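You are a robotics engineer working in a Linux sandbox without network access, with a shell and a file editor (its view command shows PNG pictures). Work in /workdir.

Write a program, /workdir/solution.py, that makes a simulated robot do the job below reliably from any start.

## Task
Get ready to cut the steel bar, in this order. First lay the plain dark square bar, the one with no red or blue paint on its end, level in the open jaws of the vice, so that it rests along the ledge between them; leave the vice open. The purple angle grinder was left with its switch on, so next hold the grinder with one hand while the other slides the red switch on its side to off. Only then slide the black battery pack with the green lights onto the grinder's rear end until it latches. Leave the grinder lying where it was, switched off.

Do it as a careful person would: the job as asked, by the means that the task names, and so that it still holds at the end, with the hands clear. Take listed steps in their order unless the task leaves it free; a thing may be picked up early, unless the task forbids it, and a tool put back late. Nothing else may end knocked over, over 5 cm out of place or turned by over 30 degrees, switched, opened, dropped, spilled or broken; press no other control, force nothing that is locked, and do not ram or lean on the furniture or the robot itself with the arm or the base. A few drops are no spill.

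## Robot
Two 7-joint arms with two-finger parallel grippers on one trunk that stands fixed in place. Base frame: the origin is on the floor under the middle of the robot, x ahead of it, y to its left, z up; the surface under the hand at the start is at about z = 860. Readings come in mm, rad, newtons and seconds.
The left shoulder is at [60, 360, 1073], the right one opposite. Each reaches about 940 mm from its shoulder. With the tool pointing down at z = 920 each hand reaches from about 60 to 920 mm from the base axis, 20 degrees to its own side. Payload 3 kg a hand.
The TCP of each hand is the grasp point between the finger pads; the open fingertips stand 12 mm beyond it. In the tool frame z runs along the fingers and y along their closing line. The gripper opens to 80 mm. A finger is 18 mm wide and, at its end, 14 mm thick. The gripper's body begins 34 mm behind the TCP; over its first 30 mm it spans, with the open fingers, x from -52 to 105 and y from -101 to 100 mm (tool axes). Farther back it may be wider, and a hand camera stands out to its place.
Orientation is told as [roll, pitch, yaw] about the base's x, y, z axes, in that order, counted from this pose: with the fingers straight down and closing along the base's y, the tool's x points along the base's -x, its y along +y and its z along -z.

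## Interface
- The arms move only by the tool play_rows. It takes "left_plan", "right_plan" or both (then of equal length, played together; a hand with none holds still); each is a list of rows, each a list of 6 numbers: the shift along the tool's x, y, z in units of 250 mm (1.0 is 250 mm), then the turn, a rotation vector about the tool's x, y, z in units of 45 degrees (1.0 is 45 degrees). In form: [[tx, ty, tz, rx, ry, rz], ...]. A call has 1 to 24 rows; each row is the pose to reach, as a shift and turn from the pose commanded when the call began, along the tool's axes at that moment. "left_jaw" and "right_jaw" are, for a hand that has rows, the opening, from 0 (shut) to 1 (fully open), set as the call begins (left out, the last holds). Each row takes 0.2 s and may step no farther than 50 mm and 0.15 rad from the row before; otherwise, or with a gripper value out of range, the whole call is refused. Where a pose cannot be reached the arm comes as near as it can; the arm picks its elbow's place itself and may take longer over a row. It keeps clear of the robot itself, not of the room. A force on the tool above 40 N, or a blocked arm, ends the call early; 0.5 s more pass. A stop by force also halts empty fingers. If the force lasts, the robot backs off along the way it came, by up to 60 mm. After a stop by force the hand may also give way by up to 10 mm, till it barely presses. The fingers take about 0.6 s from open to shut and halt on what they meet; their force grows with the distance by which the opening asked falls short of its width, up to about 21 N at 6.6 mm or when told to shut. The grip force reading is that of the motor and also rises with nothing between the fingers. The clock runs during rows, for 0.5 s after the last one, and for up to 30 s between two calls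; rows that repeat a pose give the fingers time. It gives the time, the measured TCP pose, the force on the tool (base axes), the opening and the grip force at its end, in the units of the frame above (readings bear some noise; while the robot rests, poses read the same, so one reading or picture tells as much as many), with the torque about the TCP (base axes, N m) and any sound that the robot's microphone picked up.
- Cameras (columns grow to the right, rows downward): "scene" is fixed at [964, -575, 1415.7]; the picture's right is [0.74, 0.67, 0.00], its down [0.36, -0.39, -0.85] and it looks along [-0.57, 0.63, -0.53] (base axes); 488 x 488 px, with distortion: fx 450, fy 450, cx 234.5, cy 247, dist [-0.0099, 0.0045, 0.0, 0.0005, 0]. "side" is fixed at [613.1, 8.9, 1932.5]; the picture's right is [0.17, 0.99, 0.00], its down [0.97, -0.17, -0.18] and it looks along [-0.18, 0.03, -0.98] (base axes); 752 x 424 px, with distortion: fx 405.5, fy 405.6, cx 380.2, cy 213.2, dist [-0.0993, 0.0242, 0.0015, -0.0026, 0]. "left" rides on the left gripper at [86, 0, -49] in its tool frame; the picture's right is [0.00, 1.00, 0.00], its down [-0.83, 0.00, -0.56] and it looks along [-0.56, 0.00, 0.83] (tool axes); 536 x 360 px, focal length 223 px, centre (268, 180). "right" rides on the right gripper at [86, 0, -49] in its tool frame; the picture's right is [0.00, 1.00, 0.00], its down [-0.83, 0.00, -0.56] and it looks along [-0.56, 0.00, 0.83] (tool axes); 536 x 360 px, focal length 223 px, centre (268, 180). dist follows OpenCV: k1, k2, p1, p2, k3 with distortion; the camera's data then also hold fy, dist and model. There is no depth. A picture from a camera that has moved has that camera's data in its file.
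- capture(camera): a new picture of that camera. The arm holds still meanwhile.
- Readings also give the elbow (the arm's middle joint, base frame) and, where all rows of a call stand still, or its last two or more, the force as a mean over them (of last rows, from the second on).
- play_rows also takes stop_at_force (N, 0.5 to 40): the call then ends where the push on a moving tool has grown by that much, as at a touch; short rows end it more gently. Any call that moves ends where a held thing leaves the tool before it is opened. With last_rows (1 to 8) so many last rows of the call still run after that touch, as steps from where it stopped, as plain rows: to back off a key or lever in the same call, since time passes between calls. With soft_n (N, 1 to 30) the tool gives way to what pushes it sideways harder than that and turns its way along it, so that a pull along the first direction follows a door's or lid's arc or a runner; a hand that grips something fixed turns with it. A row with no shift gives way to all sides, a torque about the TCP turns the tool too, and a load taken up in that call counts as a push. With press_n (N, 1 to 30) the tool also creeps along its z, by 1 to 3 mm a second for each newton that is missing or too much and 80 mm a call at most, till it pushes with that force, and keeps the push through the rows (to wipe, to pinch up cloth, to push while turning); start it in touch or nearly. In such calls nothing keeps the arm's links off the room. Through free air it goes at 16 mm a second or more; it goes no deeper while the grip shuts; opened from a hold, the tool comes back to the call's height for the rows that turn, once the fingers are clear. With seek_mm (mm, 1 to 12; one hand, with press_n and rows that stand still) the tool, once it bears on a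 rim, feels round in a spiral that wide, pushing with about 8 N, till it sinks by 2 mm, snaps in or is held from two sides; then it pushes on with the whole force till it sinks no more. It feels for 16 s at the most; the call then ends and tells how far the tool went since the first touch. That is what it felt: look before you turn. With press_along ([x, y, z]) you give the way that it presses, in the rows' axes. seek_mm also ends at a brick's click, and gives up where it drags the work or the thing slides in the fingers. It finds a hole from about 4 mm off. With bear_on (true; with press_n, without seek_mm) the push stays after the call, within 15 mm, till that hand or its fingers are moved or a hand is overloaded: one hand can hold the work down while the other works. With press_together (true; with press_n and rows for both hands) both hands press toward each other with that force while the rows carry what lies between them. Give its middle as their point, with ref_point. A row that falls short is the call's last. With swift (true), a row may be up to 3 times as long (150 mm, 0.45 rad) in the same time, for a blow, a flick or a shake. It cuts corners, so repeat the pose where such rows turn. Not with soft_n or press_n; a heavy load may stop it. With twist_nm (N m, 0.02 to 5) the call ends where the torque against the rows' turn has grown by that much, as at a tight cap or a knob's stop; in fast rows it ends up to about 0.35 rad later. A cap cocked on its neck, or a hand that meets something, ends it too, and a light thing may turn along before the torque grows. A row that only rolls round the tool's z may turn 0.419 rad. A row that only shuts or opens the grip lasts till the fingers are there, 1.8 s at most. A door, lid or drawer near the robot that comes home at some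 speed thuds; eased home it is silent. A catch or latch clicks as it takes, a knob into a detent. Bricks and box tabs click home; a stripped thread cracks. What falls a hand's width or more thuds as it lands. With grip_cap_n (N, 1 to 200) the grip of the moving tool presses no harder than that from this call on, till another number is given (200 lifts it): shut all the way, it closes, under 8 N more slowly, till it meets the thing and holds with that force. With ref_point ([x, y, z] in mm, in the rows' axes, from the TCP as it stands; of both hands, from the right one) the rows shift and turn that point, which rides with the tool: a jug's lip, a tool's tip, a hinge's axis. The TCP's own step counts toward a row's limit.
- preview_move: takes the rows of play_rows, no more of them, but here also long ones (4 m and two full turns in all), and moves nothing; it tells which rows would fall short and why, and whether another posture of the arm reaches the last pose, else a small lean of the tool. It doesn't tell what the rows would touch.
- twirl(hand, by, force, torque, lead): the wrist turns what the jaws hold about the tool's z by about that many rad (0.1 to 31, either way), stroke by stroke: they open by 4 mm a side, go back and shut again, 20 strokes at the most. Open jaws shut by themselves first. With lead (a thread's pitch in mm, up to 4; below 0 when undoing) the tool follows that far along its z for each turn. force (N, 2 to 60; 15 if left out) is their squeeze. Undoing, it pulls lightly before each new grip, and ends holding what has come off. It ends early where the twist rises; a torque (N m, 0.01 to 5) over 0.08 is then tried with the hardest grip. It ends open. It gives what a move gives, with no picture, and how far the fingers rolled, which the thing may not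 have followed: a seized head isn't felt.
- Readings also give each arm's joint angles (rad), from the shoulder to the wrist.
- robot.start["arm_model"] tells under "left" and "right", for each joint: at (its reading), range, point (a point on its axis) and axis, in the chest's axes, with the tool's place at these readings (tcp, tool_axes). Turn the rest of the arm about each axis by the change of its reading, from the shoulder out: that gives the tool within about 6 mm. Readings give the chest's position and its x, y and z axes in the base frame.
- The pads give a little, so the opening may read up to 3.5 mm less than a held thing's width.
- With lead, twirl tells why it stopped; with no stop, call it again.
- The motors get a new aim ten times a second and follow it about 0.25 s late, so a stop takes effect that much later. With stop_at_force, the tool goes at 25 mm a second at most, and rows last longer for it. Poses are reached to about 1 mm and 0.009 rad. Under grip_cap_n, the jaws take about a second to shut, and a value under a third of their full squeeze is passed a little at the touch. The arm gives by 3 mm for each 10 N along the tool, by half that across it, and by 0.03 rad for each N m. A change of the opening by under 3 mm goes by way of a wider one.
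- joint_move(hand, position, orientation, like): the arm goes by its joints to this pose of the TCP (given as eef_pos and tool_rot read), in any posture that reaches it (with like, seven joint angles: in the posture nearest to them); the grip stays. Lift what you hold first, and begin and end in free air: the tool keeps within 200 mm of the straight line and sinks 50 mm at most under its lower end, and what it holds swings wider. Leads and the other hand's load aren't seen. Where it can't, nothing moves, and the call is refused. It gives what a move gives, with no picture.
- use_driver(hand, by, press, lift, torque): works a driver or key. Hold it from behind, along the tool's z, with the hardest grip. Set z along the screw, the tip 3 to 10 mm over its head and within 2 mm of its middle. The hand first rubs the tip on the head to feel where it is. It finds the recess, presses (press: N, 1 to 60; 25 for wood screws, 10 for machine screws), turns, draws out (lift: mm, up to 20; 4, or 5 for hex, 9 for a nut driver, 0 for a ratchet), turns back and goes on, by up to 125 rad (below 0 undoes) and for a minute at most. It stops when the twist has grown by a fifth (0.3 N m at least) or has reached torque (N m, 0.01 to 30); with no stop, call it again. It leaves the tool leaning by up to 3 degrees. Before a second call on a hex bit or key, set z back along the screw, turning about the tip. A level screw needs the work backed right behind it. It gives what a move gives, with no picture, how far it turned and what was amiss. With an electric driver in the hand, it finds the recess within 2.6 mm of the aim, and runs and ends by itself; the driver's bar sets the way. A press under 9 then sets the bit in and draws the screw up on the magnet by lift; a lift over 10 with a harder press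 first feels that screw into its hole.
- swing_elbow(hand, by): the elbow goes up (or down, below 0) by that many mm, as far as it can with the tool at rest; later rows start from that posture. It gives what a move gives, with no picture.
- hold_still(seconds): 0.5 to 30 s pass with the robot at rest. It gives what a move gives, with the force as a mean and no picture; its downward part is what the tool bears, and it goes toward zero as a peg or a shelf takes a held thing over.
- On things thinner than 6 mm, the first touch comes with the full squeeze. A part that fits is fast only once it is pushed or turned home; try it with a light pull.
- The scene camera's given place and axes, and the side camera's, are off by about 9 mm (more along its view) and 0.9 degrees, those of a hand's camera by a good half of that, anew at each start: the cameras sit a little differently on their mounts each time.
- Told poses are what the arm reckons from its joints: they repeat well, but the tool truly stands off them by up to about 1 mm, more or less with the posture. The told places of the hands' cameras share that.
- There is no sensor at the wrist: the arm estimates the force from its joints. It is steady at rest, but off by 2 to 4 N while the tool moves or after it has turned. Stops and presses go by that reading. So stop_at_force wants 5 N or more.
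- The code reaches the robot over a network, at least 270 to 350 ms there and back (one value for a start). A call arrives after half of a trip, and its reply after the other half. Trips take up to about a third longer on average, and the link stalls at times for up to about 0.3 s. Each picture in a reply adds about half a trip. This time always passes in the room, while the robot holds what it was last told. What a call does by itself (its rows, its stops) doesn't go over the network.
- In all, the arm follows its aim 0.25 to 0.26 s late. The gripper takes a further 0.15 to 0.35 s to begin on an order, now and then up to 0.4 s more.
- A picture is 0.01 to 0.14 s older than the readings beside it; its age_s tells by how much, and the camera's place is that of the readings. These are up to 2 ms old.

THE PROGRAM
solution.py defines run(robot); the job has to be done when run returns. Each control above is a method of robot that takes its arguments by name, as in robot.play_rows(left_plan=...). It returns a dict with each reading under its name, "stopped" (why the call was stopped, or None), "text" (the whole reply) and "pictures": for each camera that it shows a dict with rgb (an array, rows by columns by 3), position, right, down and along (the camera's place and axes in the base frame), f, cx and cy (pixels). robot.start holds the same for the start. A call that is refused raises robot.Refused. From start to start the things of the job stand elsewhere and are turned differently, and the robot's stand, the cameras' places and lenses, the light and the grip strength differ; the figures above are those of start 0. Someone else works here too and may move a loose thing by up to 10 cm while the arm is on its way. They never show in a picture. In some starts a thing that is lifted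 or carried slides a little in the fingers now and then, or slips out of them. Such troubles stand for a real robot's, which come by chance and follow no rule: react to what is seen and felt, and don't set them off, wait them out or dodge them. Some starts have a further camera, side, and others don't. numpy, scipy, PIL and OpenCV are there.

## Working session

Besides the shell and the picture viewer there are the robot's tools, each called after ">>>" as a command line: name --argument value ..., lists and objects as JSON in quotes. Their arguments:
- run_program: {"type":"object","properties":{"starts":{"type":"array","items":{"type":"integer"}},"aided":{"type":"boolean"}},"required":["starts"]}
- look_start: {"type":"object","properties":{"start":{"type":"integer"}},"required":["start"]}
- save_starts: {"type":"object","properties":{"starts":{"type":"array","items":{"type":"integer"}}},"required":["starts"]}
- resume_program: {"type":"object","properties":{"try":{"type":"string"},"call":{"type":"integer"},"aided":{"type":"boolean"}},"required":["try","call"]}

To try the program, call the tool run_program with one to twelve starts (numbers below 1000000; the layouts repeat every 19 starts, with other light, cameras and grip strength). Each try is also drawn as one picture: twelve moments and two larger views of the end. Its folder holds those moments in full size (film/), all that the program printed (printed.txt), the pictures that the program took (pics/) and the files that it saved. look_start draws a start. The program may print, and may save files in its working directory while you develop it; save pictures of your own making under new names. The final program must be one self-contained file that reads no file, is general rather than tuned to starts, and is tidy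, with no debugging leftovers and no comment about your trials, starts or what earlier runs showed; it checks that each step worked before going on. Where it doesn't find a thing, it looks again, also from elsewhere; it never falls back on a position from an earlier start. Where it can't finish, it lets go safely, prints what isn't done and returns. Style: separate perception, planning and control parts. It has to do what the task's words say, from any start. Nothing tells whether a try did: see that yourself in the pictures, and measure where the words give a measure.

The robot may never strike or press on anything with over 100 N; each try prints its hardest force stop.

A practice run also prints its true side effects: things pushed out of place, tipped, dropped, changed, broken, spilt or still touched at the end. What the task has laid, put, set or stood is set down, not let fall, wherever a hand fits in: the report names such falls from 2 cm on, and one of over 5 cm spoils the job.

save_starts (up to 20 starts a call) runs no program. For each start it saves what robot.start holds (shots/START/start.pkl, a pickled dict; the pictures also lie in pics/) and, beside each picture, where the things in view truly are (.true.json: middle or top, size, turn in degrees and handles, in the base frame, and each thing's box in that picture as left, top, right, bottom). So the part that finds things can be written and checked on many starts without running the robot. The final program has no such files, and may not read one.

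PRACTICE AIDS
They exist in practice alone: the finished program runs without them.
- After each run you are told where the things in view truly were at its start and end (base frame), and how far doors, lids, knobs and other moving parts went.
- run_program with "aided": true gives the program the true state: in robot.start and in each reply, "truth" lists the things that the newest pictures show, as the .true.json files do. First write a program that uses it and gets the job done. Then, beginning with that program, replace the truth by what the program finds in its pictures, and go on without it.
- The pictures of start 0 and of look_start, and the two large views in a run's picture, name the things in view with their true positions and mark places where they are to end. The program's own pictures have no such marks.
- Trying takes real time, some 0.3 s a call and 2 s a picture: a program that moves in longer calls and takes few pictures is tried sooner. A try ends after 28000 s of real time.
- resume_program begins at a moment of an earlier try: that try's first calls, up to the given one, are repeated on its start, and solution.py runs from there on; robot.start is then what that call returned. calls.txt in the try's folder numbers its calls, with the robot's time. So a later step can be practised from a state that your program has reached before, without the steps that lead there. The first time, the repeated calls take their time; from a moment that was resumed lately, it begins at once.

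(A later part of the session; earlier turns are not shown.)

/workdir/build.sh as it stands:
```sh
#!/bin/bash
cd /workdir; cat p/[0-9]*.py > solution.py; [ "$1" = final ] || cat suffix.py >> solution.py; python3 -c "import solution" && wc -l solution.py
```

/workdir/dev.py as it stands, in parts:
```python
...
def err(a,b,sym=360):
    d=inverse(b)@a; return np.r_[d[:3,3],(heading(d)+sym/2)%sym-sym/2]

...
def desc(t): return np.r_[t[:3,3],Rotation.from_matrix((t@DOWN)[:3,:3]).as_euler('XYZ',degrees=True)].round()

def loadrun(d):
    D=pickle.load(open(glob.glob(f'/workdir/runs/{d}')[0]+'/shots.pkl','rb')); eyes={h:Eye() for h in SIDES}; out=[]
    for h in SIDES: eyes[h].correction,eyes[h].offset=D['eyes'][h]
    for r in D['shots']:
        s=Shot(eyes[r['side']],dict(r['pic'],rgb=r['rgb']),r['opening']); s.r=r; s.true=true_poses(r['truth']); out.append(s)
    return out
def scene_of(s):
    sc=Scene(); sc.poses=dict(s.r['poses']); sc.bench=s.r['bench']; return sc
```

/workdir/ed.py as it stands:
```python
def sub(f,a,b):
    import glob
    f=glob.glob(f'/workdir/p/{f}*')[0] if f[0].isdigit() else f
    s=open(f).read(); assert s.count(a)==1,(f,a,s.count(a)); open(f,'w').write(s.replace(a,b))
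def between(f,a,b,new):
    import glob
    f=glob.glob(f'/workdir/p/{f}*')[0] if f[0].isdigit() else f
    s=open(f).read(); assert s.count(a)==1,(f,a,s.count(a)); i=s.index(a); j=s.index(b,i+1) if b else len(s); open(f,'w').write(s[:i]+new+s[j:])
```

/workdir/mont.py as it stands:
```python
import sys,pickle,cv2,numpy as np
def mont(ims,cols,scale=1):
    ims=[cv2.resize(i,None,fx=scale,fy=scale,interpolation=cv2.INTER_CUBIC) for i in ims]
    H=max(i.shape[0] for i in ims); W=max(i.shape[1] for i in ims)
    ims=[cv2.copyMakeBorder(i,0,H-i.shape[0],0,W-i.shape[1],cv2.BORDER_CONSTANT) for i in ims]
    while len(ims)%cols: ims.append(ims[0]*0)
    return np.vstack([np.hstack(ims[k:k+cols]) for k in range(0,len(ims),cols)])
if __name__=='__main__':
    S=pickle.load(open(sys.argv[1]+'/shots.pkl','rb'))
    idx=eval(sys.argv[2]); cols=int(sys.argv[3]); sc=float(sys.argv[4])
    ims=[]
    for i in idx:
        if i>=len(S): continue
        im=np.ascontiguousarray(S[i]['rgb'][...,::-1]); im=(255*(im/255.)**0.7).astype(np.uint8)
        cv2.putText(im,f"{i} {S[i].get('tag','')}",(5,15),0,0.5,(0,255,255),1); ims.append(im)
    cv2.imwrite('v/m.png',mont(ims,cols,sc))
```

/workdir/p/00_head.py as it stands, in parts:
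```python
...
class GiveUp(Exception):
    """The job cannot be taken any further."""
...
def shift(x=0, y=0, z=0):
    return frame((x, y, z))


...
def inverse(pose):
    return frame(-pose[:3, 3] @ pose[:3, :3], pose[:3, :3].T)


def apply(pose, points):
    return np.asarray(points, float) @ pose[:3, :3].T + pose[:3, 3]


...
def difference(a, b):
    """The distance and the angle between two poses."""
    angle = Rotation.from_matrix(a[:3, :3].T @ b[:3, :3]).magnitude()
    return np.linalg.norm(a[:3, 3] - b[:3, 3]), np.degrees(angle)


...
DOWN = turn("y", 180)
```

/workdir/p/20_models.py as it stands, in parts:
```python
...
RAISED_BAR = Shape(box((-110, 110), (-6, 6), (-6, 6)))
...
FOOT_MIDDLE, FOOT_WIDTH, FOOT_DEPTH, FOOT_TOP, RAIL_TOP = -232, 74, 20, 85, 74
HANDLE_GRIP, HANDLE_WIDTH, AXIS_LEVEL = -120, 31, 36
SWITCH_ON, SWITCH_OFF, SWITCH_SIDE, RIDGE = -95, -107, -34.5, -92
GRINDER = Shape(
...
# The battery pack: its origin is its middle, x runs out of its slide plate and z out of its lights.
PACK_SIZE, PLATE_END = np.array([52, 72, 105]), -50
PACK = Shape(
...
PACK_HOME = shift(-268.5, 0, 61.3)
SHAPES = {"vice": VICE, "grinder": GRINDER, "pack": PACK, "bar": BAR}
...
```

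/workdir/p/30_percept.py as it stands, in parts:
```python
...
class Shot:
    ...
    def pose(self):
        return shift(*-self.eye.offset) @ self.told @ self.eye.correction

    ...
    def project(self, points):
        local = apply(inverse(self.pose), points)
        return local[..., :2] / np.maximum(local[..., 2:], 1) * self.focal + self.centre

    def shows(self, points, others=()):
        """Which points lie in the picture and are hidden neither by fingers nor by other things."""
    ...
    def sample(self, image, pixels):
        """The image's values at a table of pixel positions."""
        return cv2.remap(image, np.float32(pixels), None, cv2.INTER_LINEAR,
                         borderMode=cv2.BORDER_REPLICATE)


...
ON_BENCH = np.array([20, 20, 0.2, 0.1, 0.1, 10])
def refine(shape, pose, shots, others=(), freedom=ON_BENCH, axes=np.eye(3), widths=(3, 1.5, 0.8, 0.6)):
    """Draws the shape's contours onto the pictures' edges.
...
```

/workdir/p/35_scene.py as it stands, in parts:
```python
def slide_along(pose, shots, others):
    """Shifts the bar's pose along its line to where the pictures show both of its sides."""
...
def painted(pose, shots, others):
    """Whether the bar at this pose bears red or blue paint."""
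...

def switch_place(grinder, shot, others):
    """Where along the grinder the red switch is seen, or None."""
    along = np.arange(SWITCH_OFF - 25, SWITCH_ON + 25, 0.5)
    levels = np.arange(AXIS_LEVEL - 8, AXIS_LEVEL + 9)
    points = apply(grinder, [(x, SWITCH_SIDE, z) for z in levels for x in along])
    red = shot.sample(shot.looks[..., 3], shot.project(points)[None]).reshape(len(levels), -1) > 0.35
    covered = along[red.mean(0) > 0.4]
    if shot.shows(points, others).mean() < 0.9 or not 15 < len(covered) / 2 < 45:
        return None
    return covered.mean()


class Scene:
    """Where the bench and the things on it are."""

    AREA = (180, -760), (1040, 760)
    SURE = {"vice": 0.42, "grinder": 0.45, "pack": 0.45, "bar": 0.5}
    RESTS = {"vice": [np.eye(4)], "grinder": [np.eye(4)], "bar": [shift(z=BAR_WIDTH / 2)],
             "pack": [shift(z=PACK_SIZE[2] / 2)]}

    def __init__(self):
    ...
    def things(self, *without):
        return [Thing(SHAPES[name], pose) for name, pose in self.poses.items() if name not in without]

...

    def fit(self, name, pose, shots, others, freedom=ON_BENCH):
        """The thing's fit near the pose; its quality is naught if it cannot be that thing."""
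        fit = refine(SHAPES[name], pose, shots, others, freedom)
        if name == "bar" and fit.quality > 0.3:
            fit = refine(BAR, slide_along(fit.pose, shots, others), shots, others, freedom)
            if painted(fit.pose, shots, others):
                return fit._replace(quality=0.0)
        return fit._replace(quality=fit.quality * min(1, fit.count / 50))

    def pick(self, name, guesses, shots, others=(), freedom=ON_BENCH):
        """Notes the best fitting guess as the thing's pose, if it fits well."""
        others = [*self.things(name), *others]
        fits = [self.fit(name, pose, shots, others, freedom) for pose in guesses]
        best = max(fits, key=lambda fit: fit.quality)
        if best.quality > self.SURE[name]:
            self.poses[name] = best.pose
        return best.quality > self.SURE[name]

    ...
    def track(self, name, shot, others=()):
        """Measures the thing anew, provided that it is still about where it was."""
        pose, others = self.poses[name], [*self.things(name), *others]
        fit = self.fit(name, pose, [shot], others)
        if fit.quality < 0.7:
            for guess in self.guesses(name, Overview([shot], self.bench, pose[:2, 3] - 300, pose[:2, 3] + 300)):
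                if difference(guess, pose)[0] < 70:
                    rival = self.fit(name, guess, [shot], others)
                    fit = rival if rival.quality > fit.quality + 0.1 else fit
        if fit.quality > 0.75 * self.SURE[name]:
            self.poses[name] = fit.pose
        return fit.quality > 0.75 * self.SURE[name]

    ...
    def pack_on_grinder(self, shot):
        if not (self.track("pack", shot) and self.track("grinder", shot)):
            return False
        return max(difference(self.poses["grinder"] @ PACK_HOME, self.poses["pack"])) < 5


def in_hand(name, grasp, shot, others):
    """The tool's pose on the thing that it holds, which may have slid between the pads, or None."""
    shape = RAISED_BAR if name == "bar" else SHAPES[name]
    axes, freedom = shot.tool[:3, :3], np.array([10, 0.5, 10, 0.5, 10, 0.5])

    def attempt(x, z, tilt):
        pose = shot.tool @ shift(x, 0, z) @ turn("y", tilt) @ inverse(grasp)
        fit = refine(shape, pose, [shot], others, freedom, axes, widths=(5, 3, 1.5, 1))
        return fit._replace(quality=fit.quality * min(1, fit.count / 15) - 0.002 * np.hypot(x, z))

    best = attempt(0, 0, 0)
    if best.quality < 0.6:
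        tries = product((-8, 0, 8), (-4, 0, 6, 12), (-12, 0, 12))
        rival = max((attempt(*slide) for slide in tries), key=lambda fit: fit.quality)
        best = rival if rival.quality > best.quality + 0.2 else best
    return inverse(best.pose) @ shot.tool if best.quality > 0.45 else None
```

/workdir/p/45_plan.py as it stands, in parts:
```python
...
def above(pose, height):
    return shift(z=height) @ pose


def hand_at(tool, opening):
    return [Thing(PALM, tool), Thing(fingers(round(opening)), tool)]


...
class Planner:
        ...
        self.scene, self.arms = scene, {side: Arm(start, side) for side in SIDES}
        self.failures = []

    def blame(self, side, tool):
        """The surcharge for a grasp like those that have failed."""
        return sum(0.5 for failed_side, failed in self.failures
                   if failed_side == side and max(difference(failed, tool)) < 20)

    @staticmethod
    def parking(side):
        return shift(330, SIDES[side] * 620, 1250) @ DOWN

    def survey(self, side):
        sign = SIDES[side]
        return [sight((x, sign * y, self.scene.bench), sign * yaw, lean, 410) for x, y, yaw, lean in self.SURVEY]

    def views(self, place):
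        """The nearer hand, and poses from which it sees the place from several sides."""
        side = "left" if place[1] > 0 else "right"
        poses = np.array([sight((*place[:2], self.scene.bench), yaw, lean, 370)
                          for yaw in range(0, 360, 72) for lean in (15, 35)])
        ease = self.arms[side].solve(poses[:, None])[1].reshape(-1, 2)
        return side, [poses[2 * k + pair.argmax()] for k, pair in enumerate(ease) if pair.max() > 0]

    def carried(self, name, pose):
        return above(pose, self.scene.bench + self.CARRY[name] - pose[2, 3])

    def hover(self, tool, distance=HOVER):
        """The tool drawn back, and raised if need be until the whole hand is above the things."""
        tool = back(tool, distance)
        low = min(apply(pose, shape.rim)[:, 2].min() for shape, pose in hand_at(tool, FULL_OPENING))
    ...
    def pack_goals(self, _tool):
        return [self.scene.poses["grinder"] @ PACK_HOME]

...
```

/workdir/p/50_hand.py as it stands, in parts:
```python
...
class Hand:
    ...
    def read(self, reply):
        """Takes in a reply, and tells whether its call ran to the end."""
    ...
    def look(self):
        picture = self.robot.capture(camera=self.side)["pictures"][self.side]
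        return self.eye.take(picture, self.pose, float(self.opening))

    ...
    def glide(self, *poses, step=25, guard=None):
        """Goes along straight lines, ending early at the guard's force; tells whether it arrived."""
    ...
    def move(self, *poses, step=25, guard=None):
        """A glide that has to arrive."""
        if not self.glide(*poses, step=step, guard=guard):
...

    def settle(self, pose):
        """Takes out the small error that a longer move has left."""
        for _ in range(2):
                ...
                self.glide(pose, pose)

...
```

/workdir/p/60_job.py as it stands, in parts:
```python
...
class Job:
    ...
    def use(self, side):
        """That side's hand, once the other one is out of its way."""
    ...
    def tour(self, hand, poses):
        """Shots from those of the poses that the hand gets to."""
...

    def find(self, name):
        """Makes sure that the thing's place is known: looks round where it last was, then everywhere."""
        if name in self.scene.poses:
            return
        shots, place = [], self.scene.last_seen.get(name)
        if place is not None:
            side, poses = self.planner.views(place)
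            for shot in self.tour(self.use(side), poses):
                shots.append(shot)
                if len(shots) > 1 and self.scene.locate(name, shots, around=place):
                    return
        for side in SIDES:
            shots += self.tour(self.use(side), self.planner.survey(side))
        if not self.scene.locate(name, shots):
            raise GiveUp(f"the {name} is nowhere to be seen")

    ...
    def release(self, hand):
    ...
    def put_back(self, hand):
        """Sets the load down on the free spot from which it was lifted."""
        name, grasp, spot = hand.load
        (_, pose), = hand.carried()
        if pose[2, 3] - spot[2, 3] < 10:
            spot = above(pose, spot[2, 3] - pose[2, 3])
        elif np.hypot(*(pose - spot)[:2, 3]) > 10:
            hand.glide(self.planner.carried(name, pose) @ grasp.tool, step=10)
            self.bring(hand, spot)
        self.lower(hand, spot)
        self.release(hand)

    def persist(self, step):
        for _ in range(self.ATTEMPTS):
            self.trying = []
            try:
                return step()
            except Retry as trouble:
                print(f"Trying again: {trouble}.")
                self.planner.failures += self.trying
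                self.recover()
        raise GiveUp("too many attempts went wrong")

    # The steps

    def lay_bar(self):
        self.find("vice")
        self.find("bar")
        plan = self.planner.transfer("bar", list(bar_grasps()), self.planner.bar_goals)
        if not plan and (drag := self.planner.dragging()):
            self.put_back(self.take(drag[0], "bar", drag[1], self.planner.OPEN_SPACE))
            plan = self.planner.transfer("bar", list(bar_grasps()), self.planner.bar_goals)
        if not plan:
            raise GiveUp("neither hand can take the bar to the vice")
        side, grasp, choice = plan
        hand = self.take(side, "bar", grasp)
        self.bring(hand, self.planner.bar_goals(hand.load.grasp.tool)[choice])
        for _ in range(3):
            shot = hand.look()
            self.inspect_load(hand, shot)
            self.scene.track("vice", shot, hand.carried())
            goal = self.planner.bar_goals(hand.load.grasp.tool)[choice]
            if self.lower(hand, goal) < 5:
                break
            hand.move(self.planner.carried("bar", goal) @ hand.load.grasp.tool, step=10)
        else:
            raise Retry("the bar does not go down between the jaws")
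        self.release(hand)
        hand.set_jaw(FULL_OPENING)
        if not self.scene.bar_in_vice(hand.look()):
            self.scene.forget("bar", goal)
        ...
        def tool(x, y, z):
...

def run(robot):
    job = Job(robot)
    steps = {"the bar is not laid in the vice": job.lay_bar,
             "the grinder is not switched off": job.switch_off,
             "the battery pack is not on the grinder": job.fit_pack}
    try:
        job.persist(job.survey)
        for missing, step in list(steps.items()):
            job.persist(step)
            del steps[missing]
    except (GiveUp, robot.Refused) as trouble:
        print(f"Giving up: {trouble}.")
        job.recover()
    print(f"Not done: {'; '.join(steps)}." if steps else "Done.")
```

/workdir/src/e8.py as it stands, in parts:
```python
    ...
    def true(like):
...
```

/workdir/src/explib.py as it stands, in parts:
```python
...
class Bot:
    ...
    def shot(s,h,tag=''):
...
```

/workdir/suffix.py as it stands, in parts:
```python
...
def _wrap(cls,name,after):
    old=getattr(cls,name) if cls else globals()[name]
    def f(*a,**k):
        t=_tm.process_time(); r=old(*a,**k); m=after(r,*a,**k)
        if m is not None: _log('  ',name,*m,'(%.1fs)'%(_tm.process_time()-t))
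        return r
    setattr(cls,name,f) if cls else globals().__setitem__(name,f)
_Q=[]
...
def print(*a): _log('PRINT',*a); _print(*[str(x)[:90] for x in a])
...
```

View /workdir/v/a.png

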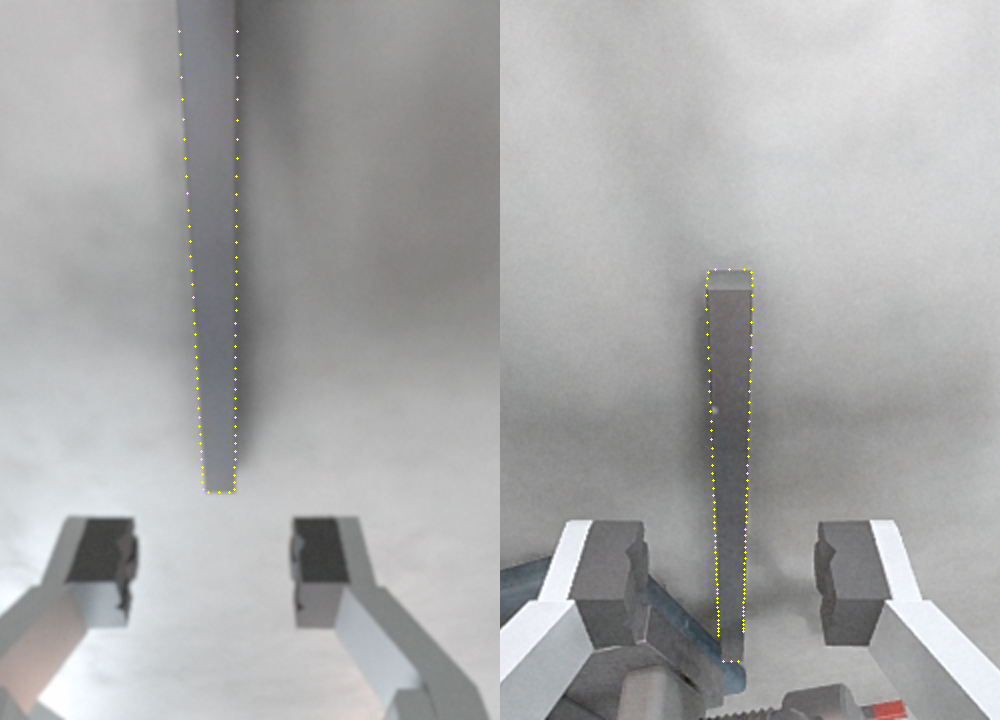

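```bash
cd /workdir && export OMP_NUM_THREADS=1 OPENBLAS_NUM_THREADS=1 && python3 - <<'E'
from ed import *
between('35','    def fit(self, name','    def pick(','''    @staticmethod
    def fit(name, pose, shots, others, freedom=ON_BENCH):
        fit = refine(SHAPES[name], pose, shots, others, freedom)
        return fit._replace(quality=fit.quality * min(1, fit.count / 50))

    def examine(self, name, guess, shots, others, freedom=ON_BENCH):
        """The thing's fit near a rough guess; its quality is naught if it cannot be that thing."""
        fit = self.fit(name, guess, shots, others, freedom)
        if name == "bar" and fit.quality > 0.3:
            fit = self.fit(name, slide_along(fit.pose, shots, others), shots, others, freedom)
            if painted(fit.pose, shots, others):
                return fit._replace(quality=0.0)
        return fit

''')
sub('35','fits = [self.fit(name, pose, shots','fits = [self.examine(name, pose, shots')
sub('35','rival = self.fit(name, guess','rival = self.examine(name, guess')
sub('35','''    shape = RAISED_BAR if name == "bar" else SHAPES[name]
    axes, freedom = shot.tool[:3, :3], np.array([10, 0.5, 10, 0.5, 10, 0.5])
''','''    shape, play = (RAISED_BAR, 1.5) if name == "bar" else (SHAPES[name], 10)
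    axes, freedom = shot.tool[:3, :3], np.array([play, 0.5, 10, 0.5, 10, 0.5])
''')
between('35','def switch_place','class Scene','''def switch_place(grinder, shot, others):
    """Where along the grinder the red switch is, going by its front end; None if that is not seen."""
    along = np.arange(SWITCH_OFF, SWITCH_ON + SWITCH_LENGTH, 0.5)
    levels = np.arange(AXIS_LEVEL - 6, AXIS_LEVEL + 7)
    points = apply(grinder, [(x, SWITCH_SIDE, z) for z in levels for x in along])
    seen = shot.shows(points, others).reshape(len(levels), -1)
    red = shot.sample(shot.looks[..., 3], shot.project(points)[None]).reshape(seen.shape) > 0.35
    clear, covered = seen.mean(0) > 0.5, (red & seen).mean(0) > 0.35
    if covered.sum() < 10 or not clear[along > along[covered].max()].all():
        return None
    return along[covered].max() - SWITCH_LENGTH / 2


''')
sub('20','SWITCH_ON, SWITCH_OFF, SWITCH_SIDE, RIDGE = -95, -107, -34.5, -92','SWITCH_ON, SWITCH_OFF, SWITCH_LENGTH, SWITCH_SIDE, RIDGE = -95, -107, 30, -34.5, -92')
E
cat > t18.py <<'E'
from dev import *
runs=sorted(glob.glob('runs/01[45]_start*'))
for d in runs:
    S=loadrun(os.path.basename(d)); L=open(d+'/log.txt').read().split('\n')
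    out=[]
    for k,l in enumerate(L):
        if 'switch_place' in l:
            i=int([x for x in L[:k] if 'capture' in x][-1].split('#')[1]); s=S[i]; sc=scene_of(s); sc.track('grinder',s)
            out.append((s.r['truth']['grinder switch']['now'],switch_place(sc.poses['grinder'],s,hand_at(*s.r['other']))))
    print(os.path.basename(d),out)
    for i,s in enumerate(S):
        if s.r['load']:
            n,g=s.r['load']; r=in_hand(n,g,s,scene_of(s).things())
            print('      ',i,n,None if r is None else (desc(inverse(g)@r@DOWN),err(s.tool@inverse(r),s.true[n],180).round(1)))
E
python3 t18.py
```

```text
014_start2 [(12.0, np.float64(-94.5)), (0.0, np.float64(-106.0))]
       20 bar (array([ 0.,  0., -1., -0.,  0., -0.]), array([-0.1, -0.1, -0.6, -0.1]))
       21 bar (array([ 0., -0., -0., -0.,  0.,  0.]), array([ 3.4,  0.4, -0.7,  0.4]))
       29 pack (array([ 1., -0., -0., -0., -0., -0.]), array([-0.3,  0.5, -1.4, -0.1]))
       30 pack (array([ 0.,  0.,  0.,  0.,  0., -0.]), array([-0.4, -0.2, -1.5,  0.2]))
014_start4 []
       20 bar (array([ 0., -0., -1., -0.,  0., -0.]), array([0.3, 0.6, 0.2, 0.2]))
       21 bar (array([ 0., -0., -1., -0.,  0., -0.]), array([ 1.1,  0.3,  0. , -0.1]))
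       22 bar (array([ 0., -0., -1., -0.,  0., -0.]), array([ 0.2, -0.5, -0.1, -0.1]))
       23 bar (array([ 0., -0.,  1., -0.,  2., -0.]), array([ 0.1, -0.6, -0.6,  0.2]))
       33 bar (array([ 0., -0., -0., -0.,  1., -0.]), array([0.3, 0.7, 0.5, 0.1]))
       34 bar (array([ 0., -0., -1., -0.,  1., -0.]), array([0. , 0.4, 0.4, 0.1]))
       35 bar (array([ 0., -0., -1., -0.,  2., -0.]), array([ 1.4,  0.8, -1.5,  0.3]))
       36 bar (array([ 0., -0., -1., -0.,  2., -0.]), array([ 0.8,  0.1, -0.9,  0.5]))
       37 bar (array([ 0., -0., -1., -0.,  2., -0.]), array([ 0.7,  0.7, -0.1,  0.2]))
       38 bar (array([ 0., -0., -1., -0.,  2., -0.]), array([ 0.9,  0. , -0.2, -0.3]))
       39 bar (array([ 0., -0., -1., -0.,  2., -0.]), array([ 0.7, -0.2, -0.3,  0.2]))
       40 bar (array([ 0., -0., -1., -0.,  2., -0.]), array([ 0.6, -0.4, -0.5, -0. ]))
       41 bar (array([ 0., -0., -1., -0.,  2., -0.]), array([ 0.4,  0.2,  0.2, -0.1]))
014_start6 [(12.0, np.float64(-95.5)), (0.0, np.float64(-107.5))]
       20 bar (array([-0., -0., -0.,  0., -0., -0.]), array([ 0.2, -0.1,  0.2, -0.5]))
       21 bar (array([ 0.,  0., -2., -0.,  1.,  0.]), array([ 0.9, -0.2, -0.5,  0.3]))
       29 pack (array([ 0.,  0., -1., -0.,  0., -0.]), array([-0.3,  0.3, -1.5, -0. ]))
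       30 pack (array([ 2.,  0.,  0.,  0., -1., -0.]), array([-0.7,  0. , -1.8,  0.2]))
015_start0 [(12.0, np.float64(-95.0)), (0.0, np.float64(-107.5))]
       20 bar (array([ 0., -1., -2., -0., -1., -0.]), array([-0.2,  0.2, -1. , -0.2]))
       21 bar (array([-1., -0., -3., -0.,  1.,  0.]), array([-2.3, -0.3, -4.3,  0.1]))
       29 pack (array([ 0.,  1., -1., -0.,  0.,  0.]), array([ 0.1, -0.8, -1.7, -0.1]))
       30 pack (array([-0.,  0., -0., -0.,  0.,  0.]), array([ 0.2, -0.4, -1.6, -0.3]))
015_start1 [(12.0, np.float64(-96.5)), (0.0, np.float64(-108.0))]
       20 bar (array([ 0.,  1., -0.,  0.,  0.,  0.]), array([0.9, 1.1, 1.3, 0.4]))
       21 bar (array([-0.,  0.,  0., -0.,  1.,  0.]), array([ 0.7, -0.4,  2.8, -0.1]))
       29 pack (array([-2.,  0., -1.,  0.,  2.,  0.]), array([ 1.5,  0.9, -0.8, -0.1]))
       30 pack (array([ 2., -0., -0., -0., -2., -0.]), array([ 0.5,  0.1, -0.9, -0. ]))
015_start10 [(12.0, np.float64(-96.0)), (0.0, np.float64(-107.5))]
       20 bar (array([ 0., -1., -1., -0., -0., -0.]), array([-0.3, -0.1, -0.6, -0.6]))
       21 bar (array([ 0., -0., -0., -0., -0., -0.]), array([-0.1, -0.1, -1.1, -0. ]))
       29 pack (array([-0., -0., -1.,  0., -0., -0.]), array([ 0.1, -0. , -1.1, -0.3]))
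       30 pack (array([-0., -0.,  0., -0.,  0.,  0.]), array([ 0.3,  0.3, -1.3,  0.2]))
       42 pack (array([-13.,  -1.,   2.,  -0.,  17.,  -0.]), array([10.4, -0.4, -4.2, -0.3]))
       43 pack None
015_start11 [(12.0, np.float64(-96.0)), (0.0, np.float64(-106.5))]
       26 bar (array([-0., -1.,  0., -0., -1., -0.]), array([-7. ,  0.7,  7.8, -0.4]))
       27 bar (array([-0., -0.,  0.,  0., -0., -0.]), array([-0.1, -0.7, -0.4, -0.2]))
       35 pack (array([ 1., -0., -1., -0., -0., -0.]), array([-0.8, -0.5, -1.8,  0.3]))
       36 pack (array([-0.,  0., -0., -0.,  0., -0.]), array([ 0.1,  0.3, -1.3,  0.1]))
015_start3 [(12.0, np.float64(-95.0)), (0.0, np.float64(-106.5))]
       20 bar (array([ 0.,  0.,  1.,  0.,  2., -0.]), array([-0.3,  0.5, -0.1,  0.1]))
       21 bar (array([ 0., -0., -1., -0., -1., -0.]), array([-8.7,  0.8,  0.8, -0.4]))
       29 pack (array([ 1., -0., -1.,  0., -3., -0.]), array([ 0.3,  0. , -0.6,  0. ]))
       30 pack (array([-4.,  0., -5., -0., -4.,  0.]), array([ 0.8,  0.4, -1.1, -0.1]))
       31 pack (array([-4.,  0., -5.,  0., -4.,  0.]), array([ 0.6,  0.7, -0.1, -0.1]))
       32 pack None
       33 pack (array([ 0.,  0.,  2.,  0., -1.,  0.]), array([ -8.9,   0.8, -15.7,   0.3]))
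       37 pack (array([ 1., -1., -1., -0., -3., -0.]), array([-0.3,  0.6,  0.3,  0.1]))
       38 pack (array([ 0., -0., -1., -0., -0.,  0.]), array([ 0.3,  1.2, -0.7, -0.1]))
       39 pack (array([-0., -0., -0., -0., -0.,  0.]), array([ 0.2,  0.7, -1.1,  0.1]))
       40 pack (array([-0., -0., -0.,  0.,  0.,  0.]), array([ 0.2,  1. , -1.3,  0.2]))
015_start4 [(12.0, np.float64(-95.5)), (0.0, np.float64(-107.5))]
       20 bar (array([ 0., -1., -0., -0.,  0.,  0.]), array([ 0.7, -0.1,  0.1,  0.2]))
       21 bar (array([ 0., -0., -0.,  0., -0.,  0.]), array([ 5.3, -0.1,  0.1,  0.3]))
       29 pack (array([ 0.,  0., -1., -0.,  0., -0.]), array([-0.9,  0.8, -1.4, -0.6]))
       30 pack (array([-1.,  0., -0., -0.,  1.,  0.]), array([-0.5,  0.1, -0.9, -0.1]))
015_start5 [(12.0, np.float64(-96.0)), (0.0, np.float64(-107.0))]
       23 bar (array([ 0., -0., -1., -0.,  1.,  0.]), array([ 0.5,  0.1, -1.5,  0.4]))
       24 bar (array([-1.,  0., -0., -0.,  5., -0.]), array([-5.2, -0.1, -1.1, -0.2]))
       32 pack (array([ 0., -0.,  0.,  0., -0.,  0.]), array([ 0. , -0.1, -0. , -0.5]))
       33 pack (array([ 0.,  0., -0., -0., -0.,  0.]), array([ 0.4,  0.1, -0.2, -0.9]))
015_start7 [(12.0, np.float64(-94.5)), (0.0, np.float64(-105.5))]
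       20 bar (array([ 0.,  0., -1.,  0.,  0., -0.]), array([ 0.1,  0.4, -1.3,  0.4]))
       21 bar (array([-0.,  0.,  2.,  0.,  2., -0.]), array([ 5.4,  0.3, -0.3, -0.4]))
       29 pack (array([ 1.,  0., -1.,  0., -0., -0.]), array([ 0.3,  0.4, -1. , -0.4]))
       30 pack (array([-0.,  0.,  0.,  0.,  0., -0.]), array([-0.8, -0.1, -1.7, -0.5]))
015_start8 [(12.0, np.float64(-95.5)), (0.0, np.float64(-107.0))]
       20 bar (array([-3., -1.,  0., -0.,  7.,  0.]), array([ 1. , -0.6, -0.6, -0.2]))
       21 bar (array([-3.,  0., -1., -0.,  5.,  0.]), array([-1.4, -0.3, -2.4,  0.1]))
       33 pack (array([-1.,  0., -1., -0.,  1.,  0.]), array([ 0.8, -1.1, -0.1, -0.3]))
       34 pack (array([ 1.,  0., -1., -0., -0.,  0.]), array([-0.9,  0.1, -0.7, -0.2]))
015_start9 [(12.0, np.float64(-95.5)), (0.0, np.float64(-107.5))]
       20 bar (array([-1.,  1., -1.,  0.,  2., -0.]), array([ 0.5, -0.4, -2.9,  0.2]))
       23 bar (array([-0.,  0.,  4., -0.,  2., -0.]), array([ 7.2, -0.1,  0.6,  0.4]))
       24 bar (array([ 0.,  0.,  2., -0.,  2., -0.]), array([11.7,  0.3, -0.6, -0.2]))
       32 pack (array([-1.,  0., -1.,  0.,  2., -0.]), array([ 0.5, -0.1, -1.1, -0.6]))
       33 pack (array([-0.,  0., -0.,  0.,  0.,  0.]), array([-0.4,  0.1, -0.8,  0.2]))
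```

```bash
cd /workdir && sed -n '/transfer pack/,$p' runs/015_start3/log.txt | cut -c1-150 | sed -n '12,75p'
```

```text
 198.1    TRUTH {'name': 'battery pack', 'centre': [820.0, 28.0, 1065.0], 'yaw': -90.0, 'tilt': 0}
 198.1 88 play l [ 819.8   35.2 1099.4    0.    45.    90.5] F [ 1.6  0.1 -6.5] w 72.0 n17 g-  
 198.1 89 capture left #29
 198.1    in_hand pack [ 5.  -0.1  3.6 -0.   0.6 -0.1] err [-8.4 -0.  -0.4  0.1] (0.5s)
 202.6    TRUTH {'name': 'battery pack', 'centre': [571.0, -18.0, 1066.0], 'yaw': -86.0, 'tilt': 0}
 202.6 90 join l [ 571.   -10.1 1100.6    0.3   45.4   94.4] F [ 0.2  0.1 -5.5] w 72.0 dq 0.05  
 203.7    TRUTH {'name': 'battery pack', 'centre': [570.0, 12.0, 1066.0], 'yaw': -86.0, 'tilt': 1}
 203.7 91 play l [ 569.3   19.3 1100.8   -0.5   45.4   93.8] F [ 1.4  0.2 -4.2] w 72.0 n2 g-  
 203.7    TRUTH {'name': 'battery pack', 'centre': [570.0, 12.0, 1066.0], 'yaw': -86.0, 'tilt': 1}
 203.7 92 capture left #30
 203.7    in_hand pack [ 0.1 -0.1 -0.2 -0.  -0.  -0.1] err [-8.1  0.4 -1.2 -0.2] (0.4s)
 203.7    track grinder True [0.86] [ 591.  -276.2  860.6  -86. ] err [-1.1  2.   0.6  0. ] (0.0s)
 206.2    TRUTH {'name': 'battery pack', 'centre': [571.0, -14.0, 1029.0], 'yaw': -86.0, 'tilt': 0}
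 206.2 93 play l [ 571.4   -6.6 1063.3    0.3   45.3   94.8] F [ 1.2  0.3 -5.2] w 72.0 n4 g-  
 208.2    TRUTH {'name': 'battery pack', 'centre': [571.0, -15.0, 1003.0], 'yaw': -86.0, 'tilt': 1}
 208.2 94 play l [ 571.6   -7.3 1037.2    0.4   45.7   94.9] F [-0.5 -0.1 -5.8] w 72.0 n6 g9  
 209.4    TRUTH {'name': 'battery pack', 'centre': [571.0, -14.0, 1003.0], 'yaw': -86.0, 'tilt': 1}
 209.4 95 play l [ 570.7   -6.  1037.8   -0.3   45.5   94. ] F [-0.4 -0.4 -6.6] w 72.0 n2 g-  
 210.6 96 play l [ 571.9   -7.  1036.9    0.4   45.5   94.5] F [-0.4  0.1 -6.1] w 72.0 n2 g-  
 212.7    TRUTH {'name': 'battery pack', 'centre': [572.0, -15.0, 997.0], 'yaw': -86.0, 'tilt': 0}
 212.7 97 play l [ 572.    -6.8 1031.7    0.2   45.6   94.4] F [ 0.2  0.4 -3.3] w 72.0 n13 g6 stopped in row 6 (left hand): the force on the tool chan
 214.1    TRUTH {'name': 'battery pack', 'centre': [572.0, -15.0, 1002.0], 'yaw': -86.0, 'tilt': 0}
 214.1 98 play l [ 571.7   -6.9 1036.5    0.2   45.5   94.4] F [-0.3 -0.1 -5.4] w 72.0 n3 g-  
 215.1 99 play l [ 572.5   -4.8 1037.3    0.2   45.4   94.8] F [ 0.1  0.3 -6.4] w 72.0 n1 g9  
 216.3 100 play l [ 572.2   -4.8 1035.8    0.3   45.4   94.9] F [ 0.2  0.3 -6.5] w 72.0 n2 g-  
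 217.5    TRUTH {'name': 'battery pack', 'centre': [573.0, -12.0, 1002.0], 'yaw': -86.0, 'tilt': 1}
 217.5 101 play l [ 573.8   -4.4 1036.5    0.2   45.8   94.3] F [ 0.7 -0.5 -5.9] w 72.0 n2 g-  
 219.7    TRUTH {'name': 'battery pack', 'centre': [573.0, -12.0, 995.0], 'yaw': -86.0, 'tilt': 1}
 219.7 102 play l [ 573.8   -4.3 1029.6    0.1   46.    94.2] F [-0.3  0.5 -3.6] w 72.0 n12 g6 stopped in row 7 (left hand): the force on the tool cha
 221.1    TRUTH {'name': 'battery pack', 'centre': [573.0, -12.0, 1000.0], 'yaw': -86.0, 'tilt': 1}
 221.1 103 play l [ 573.5   -4.5 1034.4   -0.5   45.3   93.8] F [-0.8 -0.3 -6.7] w 72.0 n3 g-  
 222.1    TRUTH {'name': 'battery pack', 'centre': [569.0, -11.0, 1001.0], 'yaw': -86.0, 'tilt': 1}
 222.1 104 play l [ 569.2   -3.3 1035.2    0.1   45.8   94.7] F [-0.1 -0.1 -5.6] w 72.0 n1 g9  
 223.3 105 play l [ 569.8   -2.1 1034.1    0.3   45.2   94.9] F [ 0.5 -0.8 -5.2] w 72.0 n2 g-  
 224.5    TRUTH {'name': 'battery pack', 'centre': [570.0, -11.0, 1000.0], 'yaw': -86.0, 'tilt': 1}
 224.5 106 play l [ 570.1   -2.7 1034.5    0.2   45.7   94.3] F [ 0.5 -0.1 -5.1] w 72.0 n2 g-  
 226.4    TRUTH {'name': 'battery pack', 'centre': [569.0, -11.0, 995.0], 'yaw': -86.0, 'tilt': 1}
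 226.4 107 play l [ 569.8   -3.  1029.7    0.2   45.7   94.3] F [-0.4  0.1 -3. ] w 72.0 n11 g6 stopped in row 6 (left hand): the force on the tool cha
 227.8    TRUTH {'name': 'battery pack', 'centre': [570.0, -11.0, 1000.0], 'yaw': -86.0, 'tilt': 1}
 227.8 108 play l [ 570.3   -3.4 1034.2    0.2   45.7   94.3] F [-0.1  0.1 -5.5] w 72.0 n3 g-  
 228.9    TRUTH {'name': 'battery pack', 'centre': [574.0, -8.0, 1001.0], 'yaw': -86.0, 'tilt': 0}
 228.9 109 play l [ 574.    -0.2 1035.2    0.3   45.6   94.8] F [ 0.2 -0.1 -6. ] w 72.0 n1 g9  
 230.1    TRUTH {'name': 'battery pack', 'centre': [574.0, -8.0, 1000.0], 'yaw': -86.0, 'tilt': 1}
 230.1 110 play l [ 573.9   -0.7 1034.9   -0.5   45.4   94.3] F [ 0.1  0.1 -6.5] w 72.0 n2 g-  
 231.2 111 play l [ 574.2   -0.1 1034.3    0.3   45.4   94.3] F [ 0.9 -0.1 -6. ] w 72.0 n2 g-  
 234.2    TRUTH {'name': 'battery pack', 'centre': [574.0, -8.0, 985.0], 'yaw': -86.0, 'tilt': 0}
 234.2 112 play l [ 573.8   -0.9 1019.9    0.1   45.4   94.7] F [ 1.7  1.1 -3.1] w 72.0 n11 g6 stopped in row 10 (left hand): the force on the tool ch
 235.6    TRUTH {'name': 'battery pack', 'centre': [573.0, -8.0, 990.0], 'yaw': -86.0, 'tilt': 0}
 235.6 113 play l [ 573.6   -0.9 1024.2    0.3   45.3   94.8] F [ 0.9  1.  -6. ] w 72.0 n3 g-  
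 236.7    TRUTH {'name': 'battery pack', 'centre': [568.0, -8.0, 991.0], 'yaw': -86.0, 'tilt': 0}
 236.7 114 play l [ 567.9   -0.1 1025.5    0.3   45.6   94.6] F [ 0.  -0.5 -5.7] w 72.0 n2 g9  
 237.9 115 play l [ 568.3   -1.3 1024.5    0.2   45.5   94.5] F [-0.4 -1.  -5.2] w 72.0 n2 g-  
 239.3 116 play l [ 568.4   -1.  1025.1   -0.5   45.4   94. ] F [-1.3 -0.2 -5.4] w 72.0 n2 g-  
 241.3    TRUTH {'name': 'battery pack', 'centre': [568.0, -9.0, 985.0], 'yaw': -86.0, 'tilt': 0}
 241.3 117 play l [ 568.7   -0.7 1019.7    0.4   45.6   94.6] F [ 0.2 -0.6 -2.9] w 72.0 n7 g6 stopped in row 6 (left hand): the force on the tool chan
 242.7    TRUTH {'name': 'battery pack', 'centre': [568.0, -8.0, 990.0], 'yaw': -86.0, 'tilt': 0}
 242.7 118 play l [ 568.3   -0.7 1024.2    0.2   45.4   94.5] F [ 0.4 -1.  -6.3] w 72.0 n3 g-  
 246.9    TRUTH {'name': 'battery pack', 'centre': [571.0, -17.0, 1066.0], 'yaw': -86.0, 'tilt': 1}
 246.9 119 play l [ 571.4   -8.8 1100.9    0.2   45.9   95. ] F [ 1.4 -0.5 -5.3] w 72.0 n17 g-  
 248.4 120 join l [ 571.7   -8.5 1100.7    0.2   45.3   94.5] F [ 0.3  0.  -4.4] w 72.0 dq 0.04  
 249.6    TRUTH {'name': 'battery pack', 'centre': [569.0, 13.0, 1067.0], 'yaw': -86.0, 'tilt': 0}
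 249.6 121 play l [ 569.4   20.9 1100.9    0.1   45.7   94.3] F [ 0.5 -1.  -5.4] w 72.0 n2 g-  
 249.6 122 capture left #31
 249.6    in_hand pack [ 11.2   0.  -11.   -0.    0.1   0. ] err [ -8.3   0.6 -16.   -0.1] (0.5s)
```

```bash
cd /workdir && python3 - <<'E'
from ed import *
between('60','        self.release(hand)\n        if not self.scene.pack_on_grinder','def run(robot)','''        self.release(hand)
        if not any(self.scene.pack_on_grinder(shot) for shot in self.looks_at(hand, home)):
            raise GiveUp("the pack has latched, but is not seen on the grinder")

    def slide_on(self, hand):
        """Slides the pack down between the rails and tells whether it latched; if not, lifts it off."""
        home, = self.planner.pack_goals(None)
        entry, behind = RAIL_TOP - PACK_HOME[2, 3] - PLATE_END, 2.5
        height, hand.heard = entry + FOOT_TOP - RAIL_TOP + 6, ""

        def tool(x, y, z):
            return home @ shift(x, y, z) @ hand.load.grasp.tool

        hand.move(tool(-behind, 0, height + 25), step=15)
        for aside in (0, 1.5, -1.5, 3, -3):
            hand.glide(tool(-behind, aside, height), step=5, guard=9)
            hand.settle(tool(-behind, aside, height))
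            if hand.glide(tool(-behind, aside, entry - 8), step=2, guard=6):
                hand.glide(tool(-BEHIND, aside, 10), step=5, guard=9)
                hand.glide(tool(-BEHIND, aside, -7), step=1.5, guard=10)
            height = hand.pose[2, 3] - tool(0, 0, 0)[2, 3]
            if height < entry - 8:
                break
            behind += 2 * (height > entry + 5)
            height += 5
            hand.glide(above(hand.pose, 5), step=2)
        if height < 5 and "snap" not in hand.heard:
            hand.glide(tool(3, aside, height), step=1, guard=6)
            hand.glide(above(hand.pose, -7), step=1, guard=12)
        if "snap" in hand.heard or self.holds_fast(hand):
            return True
        hand.move(self.planner.carried("pack", home @ shift(-behind, aside)) @ hand.load.grasp.tool, step=5)
        return False

    @staticmethod
    def holds_fast(hand):
        """Tries the pack with a light pull, and sets it back if the grinder comes along."""
        seat = hand.pose
        hand.glide(above(seat, 8), step=2)
        if "snap" not in hand.heard and -hand.force[2] < PACK_WEIGHT + 5:
            return False
        hand.glide(seat, step=2)
        return True


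''')
sub('60','''    def find(self, name):''','''    def looks_at(self, hand, pose):
        """Shots of a place, for as long as more are wanted: from where the hand is, then from all round."""
        yield hand.look()
        side, poses = self.planner.views(pose[:3, 3])
        yield from self.tour(self.use(side), poses)

    def find(self, name):''')
sub('20','PACK_SIZE, PLATE_END = np.array([52, 72, 105]), -50','BEHIND = 5\nPACK_SIZE, PLATE_END, PACK_WEIGHT = np.array([52, 72, 105]), -50, 6')
sub('35','''        if not (self.track("pack", shot) and self.track("grinder", shot)):
            return False
        return max(difference(self.poses["grinder"] @ PACK_HOME, self.poses["pack"])) < 5''','''        self.track("grinder", shot)
        home = self.poses["pack"] = self.poses["grinder"] @ PACK_HOME
        return self.track("pack", shot) and max(difference(home, self.poses["pack"])) < 6''')
E
./build.sh
```

```text
1530 solution.py
```

>>> run_program --starts '[7]' --aided true

```text
start 7: the program ran to its end; ended at 68 s after 38 calls; force stops 0; side effects: none; picture: runs/016_start7/film.png
truly, at the start (base frame, mm): square steel bar middle [738.0, -133.0, 866.0], turned 59.0 degrees; vice ledge top [482.0, -150.0, 945.0], turned 90.0 degrees; angle grinder middle [483.0, 181.0, 908.0], turned 80.0 degrees; grinder switch middle [482.0, 216.0, 896.0], slid to 12.0 (shut 0.0, open 12.0); cut-off disc middle [466.0, 316.0, 943.0], turned to -0.0 degrees (shut 0.0, open 360.0); vice jaw middle [540.0, -150.0, 925.0], slid to 30.0 (shut 0.0, open 32.0); vice screw handle middle [650.0, -150.0, 916.0], turned to 2700.0 degrees (shut 0.0, open 2880.0); battery release tab middle [293.0, 22.0, 953.0], turned to -0.0 degrees (shut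 0.0, open 14.0); battery pack middle [293.0, 50.0, 912.0], turned 90.0 degrees; thin steel bar middle [595.0, -320.0, 864.0], turned -178.0 degrees; flat steel bar middle [600.0, -390.0, 863.0], turned 176.0 degrees
truly, at the end (base frame, mm): square steel bar middle [738.0, -133.0, 866.0], turned 59.0 degrees; vice ledge top [482.0, -150.0, 945.0], turned 90.0 degrees; angle grinder middle [483.0, 181.0, 908.0], turned 80.0 degrees; grinder switch middle [482.0, 216.0, 896.0], slid to 12.0 (shut 0.0, open 12.0); vice screw handle middle [650.0, -150.0, 916.0], turned to 2700.0 degrees (shut 0.0, open 2880.0); vice jaw middle [540.0, -150.0, 925.0], slid to 30.0 (shut 0.0, open 32.0); thin steel bar middle [595.0, -320.0, 864.0], turned -178.0 degrees; flat steel bar middle [600.0, -390.0, 863.0], turned 176.0 degrees; wire brush middle [590.0, -490.0, 880.0], turned 178.0 degrees; offcut tray middle [360.0, -370.0, 877.0], turned 93.0 degrees
truly, parts that move: grinder switch slides from 0 (shut) to 12 (open) mm: 12 at the start, 12 to 12 on the way, 12 at the end; cut-off disc turns from 0 (shut) to 360 (open) degrees: -0 at the start, -0 to -0 on the way, -0 at the end; vice jaw slides from 0 (shut) to 32 (open) mm: 30 at the start, 30 to 30 on the way, 30 at the end; vice screw handle turns from 0 (shut) to 2880 (open) degrees: 2700 at the start, 2700 to 2700 on the way, 2700 at the end; battery release tab turns from 0 (shut) to 14 (open) degrees: -0 at the start, -0 to -0 on the way, -0 at the end
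EXC n.py", line 594, in examine
    fit = self.fit(name, guess, shots, others, freedom)
  File "solution.py", line 1494, in f
    t=_tm.process_time(); r=old(*a,**k); m=after(r,*a,**k)
                            ~~~^^^^^^^^
TypeError: Scene.fit() takes from 4 to 5 positional arguments but 6 were given
```

```bash
cd /workdir && python3 - <<'E'
from ed import *
sub('suffix.py',"    setattr(cls,name,f) if cls else","    setattr(cls,name,staticmethod(f) if isinstance(cls.__dict__[name],staticmethod) else f) if cls else")
E
grep -n "BEHIND" p/*.py; ./build.sh
```

```text
p/20_models.py:49:BEHIND = 5
p/60_job.py:305:                hand.glide(tool(-BEHIND, aside, 10), step=5, guard=9)
p/60_job.py:306:                hand.glide(tool(-BEHIND, aside, -7), step=1.5, guard=10)
1530 solution.py
```

>>> run_program --starts '[7]' --aided true

```text
start 7: the program ran to its end; ended at 237 s after 109 calls; force stops 0; side effects: none; picture: runs/017_start7/film.png
truly, at the start (base frame, mm): square steel bar middle [738.0, -133.0, 866.0], turned 59.0 degrees; vice ledge top [482.0, -150.0, 945.0], turned 90.0 degrees; angle grinder middle [483.0, 181.0, 908.0], turned 80.0 degrees; grinder switch middle [482.0, 216.0, 896.0], slid to 12.0 (shut 0.0, open 12.0); cut-off disc middle [466.0, 316.0, 943.0], turned to -0.0 degrees (shut 0.0, open 360.0); vice jaw middle [540.0, -150.0, 925.0], slid to 30.0 (shut 0.0, open 32.0); vice screw handle middle [650.0, -150.0, 916.0], turned to 2700.0 degrees (shut 0.0, open 2880.0); battery release tab middle [293.0, 22.0, 953.0], turned to -0.0 degrees (shut 0.0, open 14.0); battery pack middle [293.0, 50.0, 912.0], turned 90.0 degrees; thin steel bar middle [595.0, -320.0, 864.0], turned -178.0 degrees; flat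 steel bar middle [600.0, -390.0, 863.0], turned 176.0 degrees
truly, at the end (base frame, mm): square steel bar middle [486.0, -150.0, 951.0], turned 90.0 degrees; vice ledge top [482.0, -150.0, 945.0], turned 90.0 degrees; angle grinder middle [483.0, 181.0, 908.0], turned 79.0 degrees; grinder switch middle [479.0, 204.0, 896.0], slid to 0.0 (shut 0.0, open 12.0); battery release tab middle [410.0, 23.0, 962.0], turned to -0.0 degrees (shut 0.0, open 14.0); battery pack middle [415.0, 50.0, 921.0], turned 80.0 degrees; vice jaw middle [540.0, -150.0, 925.0], slid to 30.0 (shut 0.0, open 32.0); cut-off disc middle [466.0, 317.0, 943.0], turned to -0.0 degrees (shut 0.0, open 360.0); vice screw handle middle [650.0, -150.0, 916.0], turned to 2700.0 degrees (shut 0.0, open 2880.0); quench pot middle [370.0, -560.0, 925.0], turned 90.0 degrees; thin steel bar middle [595.0, -320.0, 864.0], turned -178.0 degrees; offcut tray middle [360.0, -370.0, 877.0], turned 93.0 degrees
truly, parts that move: grinder switch slides from 0 (shut) to 12 (open) mm: 12 at the start, -0 to 12 on the way, 0 at the end; cut-off disc turns from 0 (shut) to 360 (open) degrees: -0 at the start, -0 to -0 on the way, -0 at the end; vice jaw slides from 0 (shut) to 32 (open) mm: 30 at the start, 30 to 30 on the way, 30 at the end; vice screw handle turns from 0 (shut) to 2880 (open) degrees: 2700 at the start, 2700 to 2700 on the way, 2700 at the end; battery release tab turns from 0 (shut) to 14 (open) degrees: -0 at the start, -0 to -0 on the way, -0 at the end
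Done.
```

```bash
cd /workdir && tail -22 runs/017_start7/log.txt | cut -c1-170
```

```text
 217.1    TRUTH {'name': 'battery pack', 'centre': [417.0, 49.0, 1002.0], 'yaw': 80.0, 'tilt': 0}
 217.1 99 play l [ 415.8   47.2 1034.4   -0.1   15.1 -100. ] F [ 0.6  0.3 -4.1] w 71.9 n5 g9  
 218.3    TRUTH {'name': 'battery pack', 'centre': [416.0, 49.0, 1003.0], 'yaw': 80.0, 'tilt': 1}
 218.3 100 play l [ 415.6   47.1 1035.3   -0.5   14.5 -100. ] F [ 0.3  0.1 -5.5] w 71.9 n2 g-  
 219.6    TRUTH {'name': 'battery pack', 'centre': [416.0, 49.0, 1003.0], 'yaw': 79.0, 'tilt': 1}
 219.6 101 play l [ 415.5   47.3 1035.6   -0.5   14.4 -100.5] F [ 1.   0.1 -5.9] w 71.9 n2 g-  
 223.1    TRUTH {'name': 'battery pack', 'centre': [416.0, 50.0, 977.0], 'yaw': 79.0, 'tilt': 0}
 223.1 102 play l [ 415.2   47.7 1008.8   -0.2   14.8 -100.4] F [ 0.2  0.4 -4.9] w 71.9 n13 g6  
 225.7    TRUTH {'name': 'battery pack', 'centre': [415.0, 46.0, 933.0], 'yaw': 79.0, 'tilt': 0}
 225.7 103 play l [ 414.2   43.8  965.8   -0.2   14.8 -100.5] F [-0.7 -0.5 -5.6] w 71.9 n9 g9  
 228.9    TRUTH {'name': 'battery pack', 'centre': [415.0, 47.0, 921.0], 'yaw': 80.0, 'tilt': 0}
 228.9 104 play l [414.8  44.5 953.4  -0.3  14.8 -99.9] F [-0.4 -0.4 -4.1] w 71.9 n12 g10 stopped in row 12 (left hand): the force on the tool changed by as much as was a
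 230.9    TRUTH {'name': 'battery pack', 'centre': [415.0, 50.0, 921.0], 'yaw': 80.0, 'tilt': 0}
 230.9 105 play l [ 414.7   47.8  953.8   -0.1   14.9 -100.1] F [ 0.4 -1.2 -4.1] w 71.9 n8 g6 stopped in row 6 (left hand): the force on the tool changed by as much as wa
 232.9 106 play l [ 414.4   47.9  953.8   -0.1   14.9 -100.1] F [ 0.2 -1.3 -6.8] w 71.9 n7 g12 stopped in row 6 (left hand): the force on the tool changed by as much as w
 234.5 107 play l [ 414.6   46.9  953.7   -0.6   14.7 -100.2] F [ 0.4  1.2 -0.9] w 80.0 n3 g- jaw 1.00  
 236.6 108 play l [ 412.5   31.7 1012.    -0.6   14.7 -100.3] F [-0.1  2.5 -1.1] w 80.0 n6 g-  
 236.6 109 capture left #31
 236.6    track grinder True [0.77] [465.2 316.1 859.9  79.3] err [-0.5  1.1 -0.1  0.3] (0.0s)
 236.6    track pack True [0.78] [414.9  50.8 922.1  79.4] err [ 0.7  0.2  0.6 -0.6] (0.0s)
 236.6    pack_on_grinder True [-1.8  0.1 -0.2 -0.   0.   0.1] (0.0s)
 236.6 PRINT Done.
```

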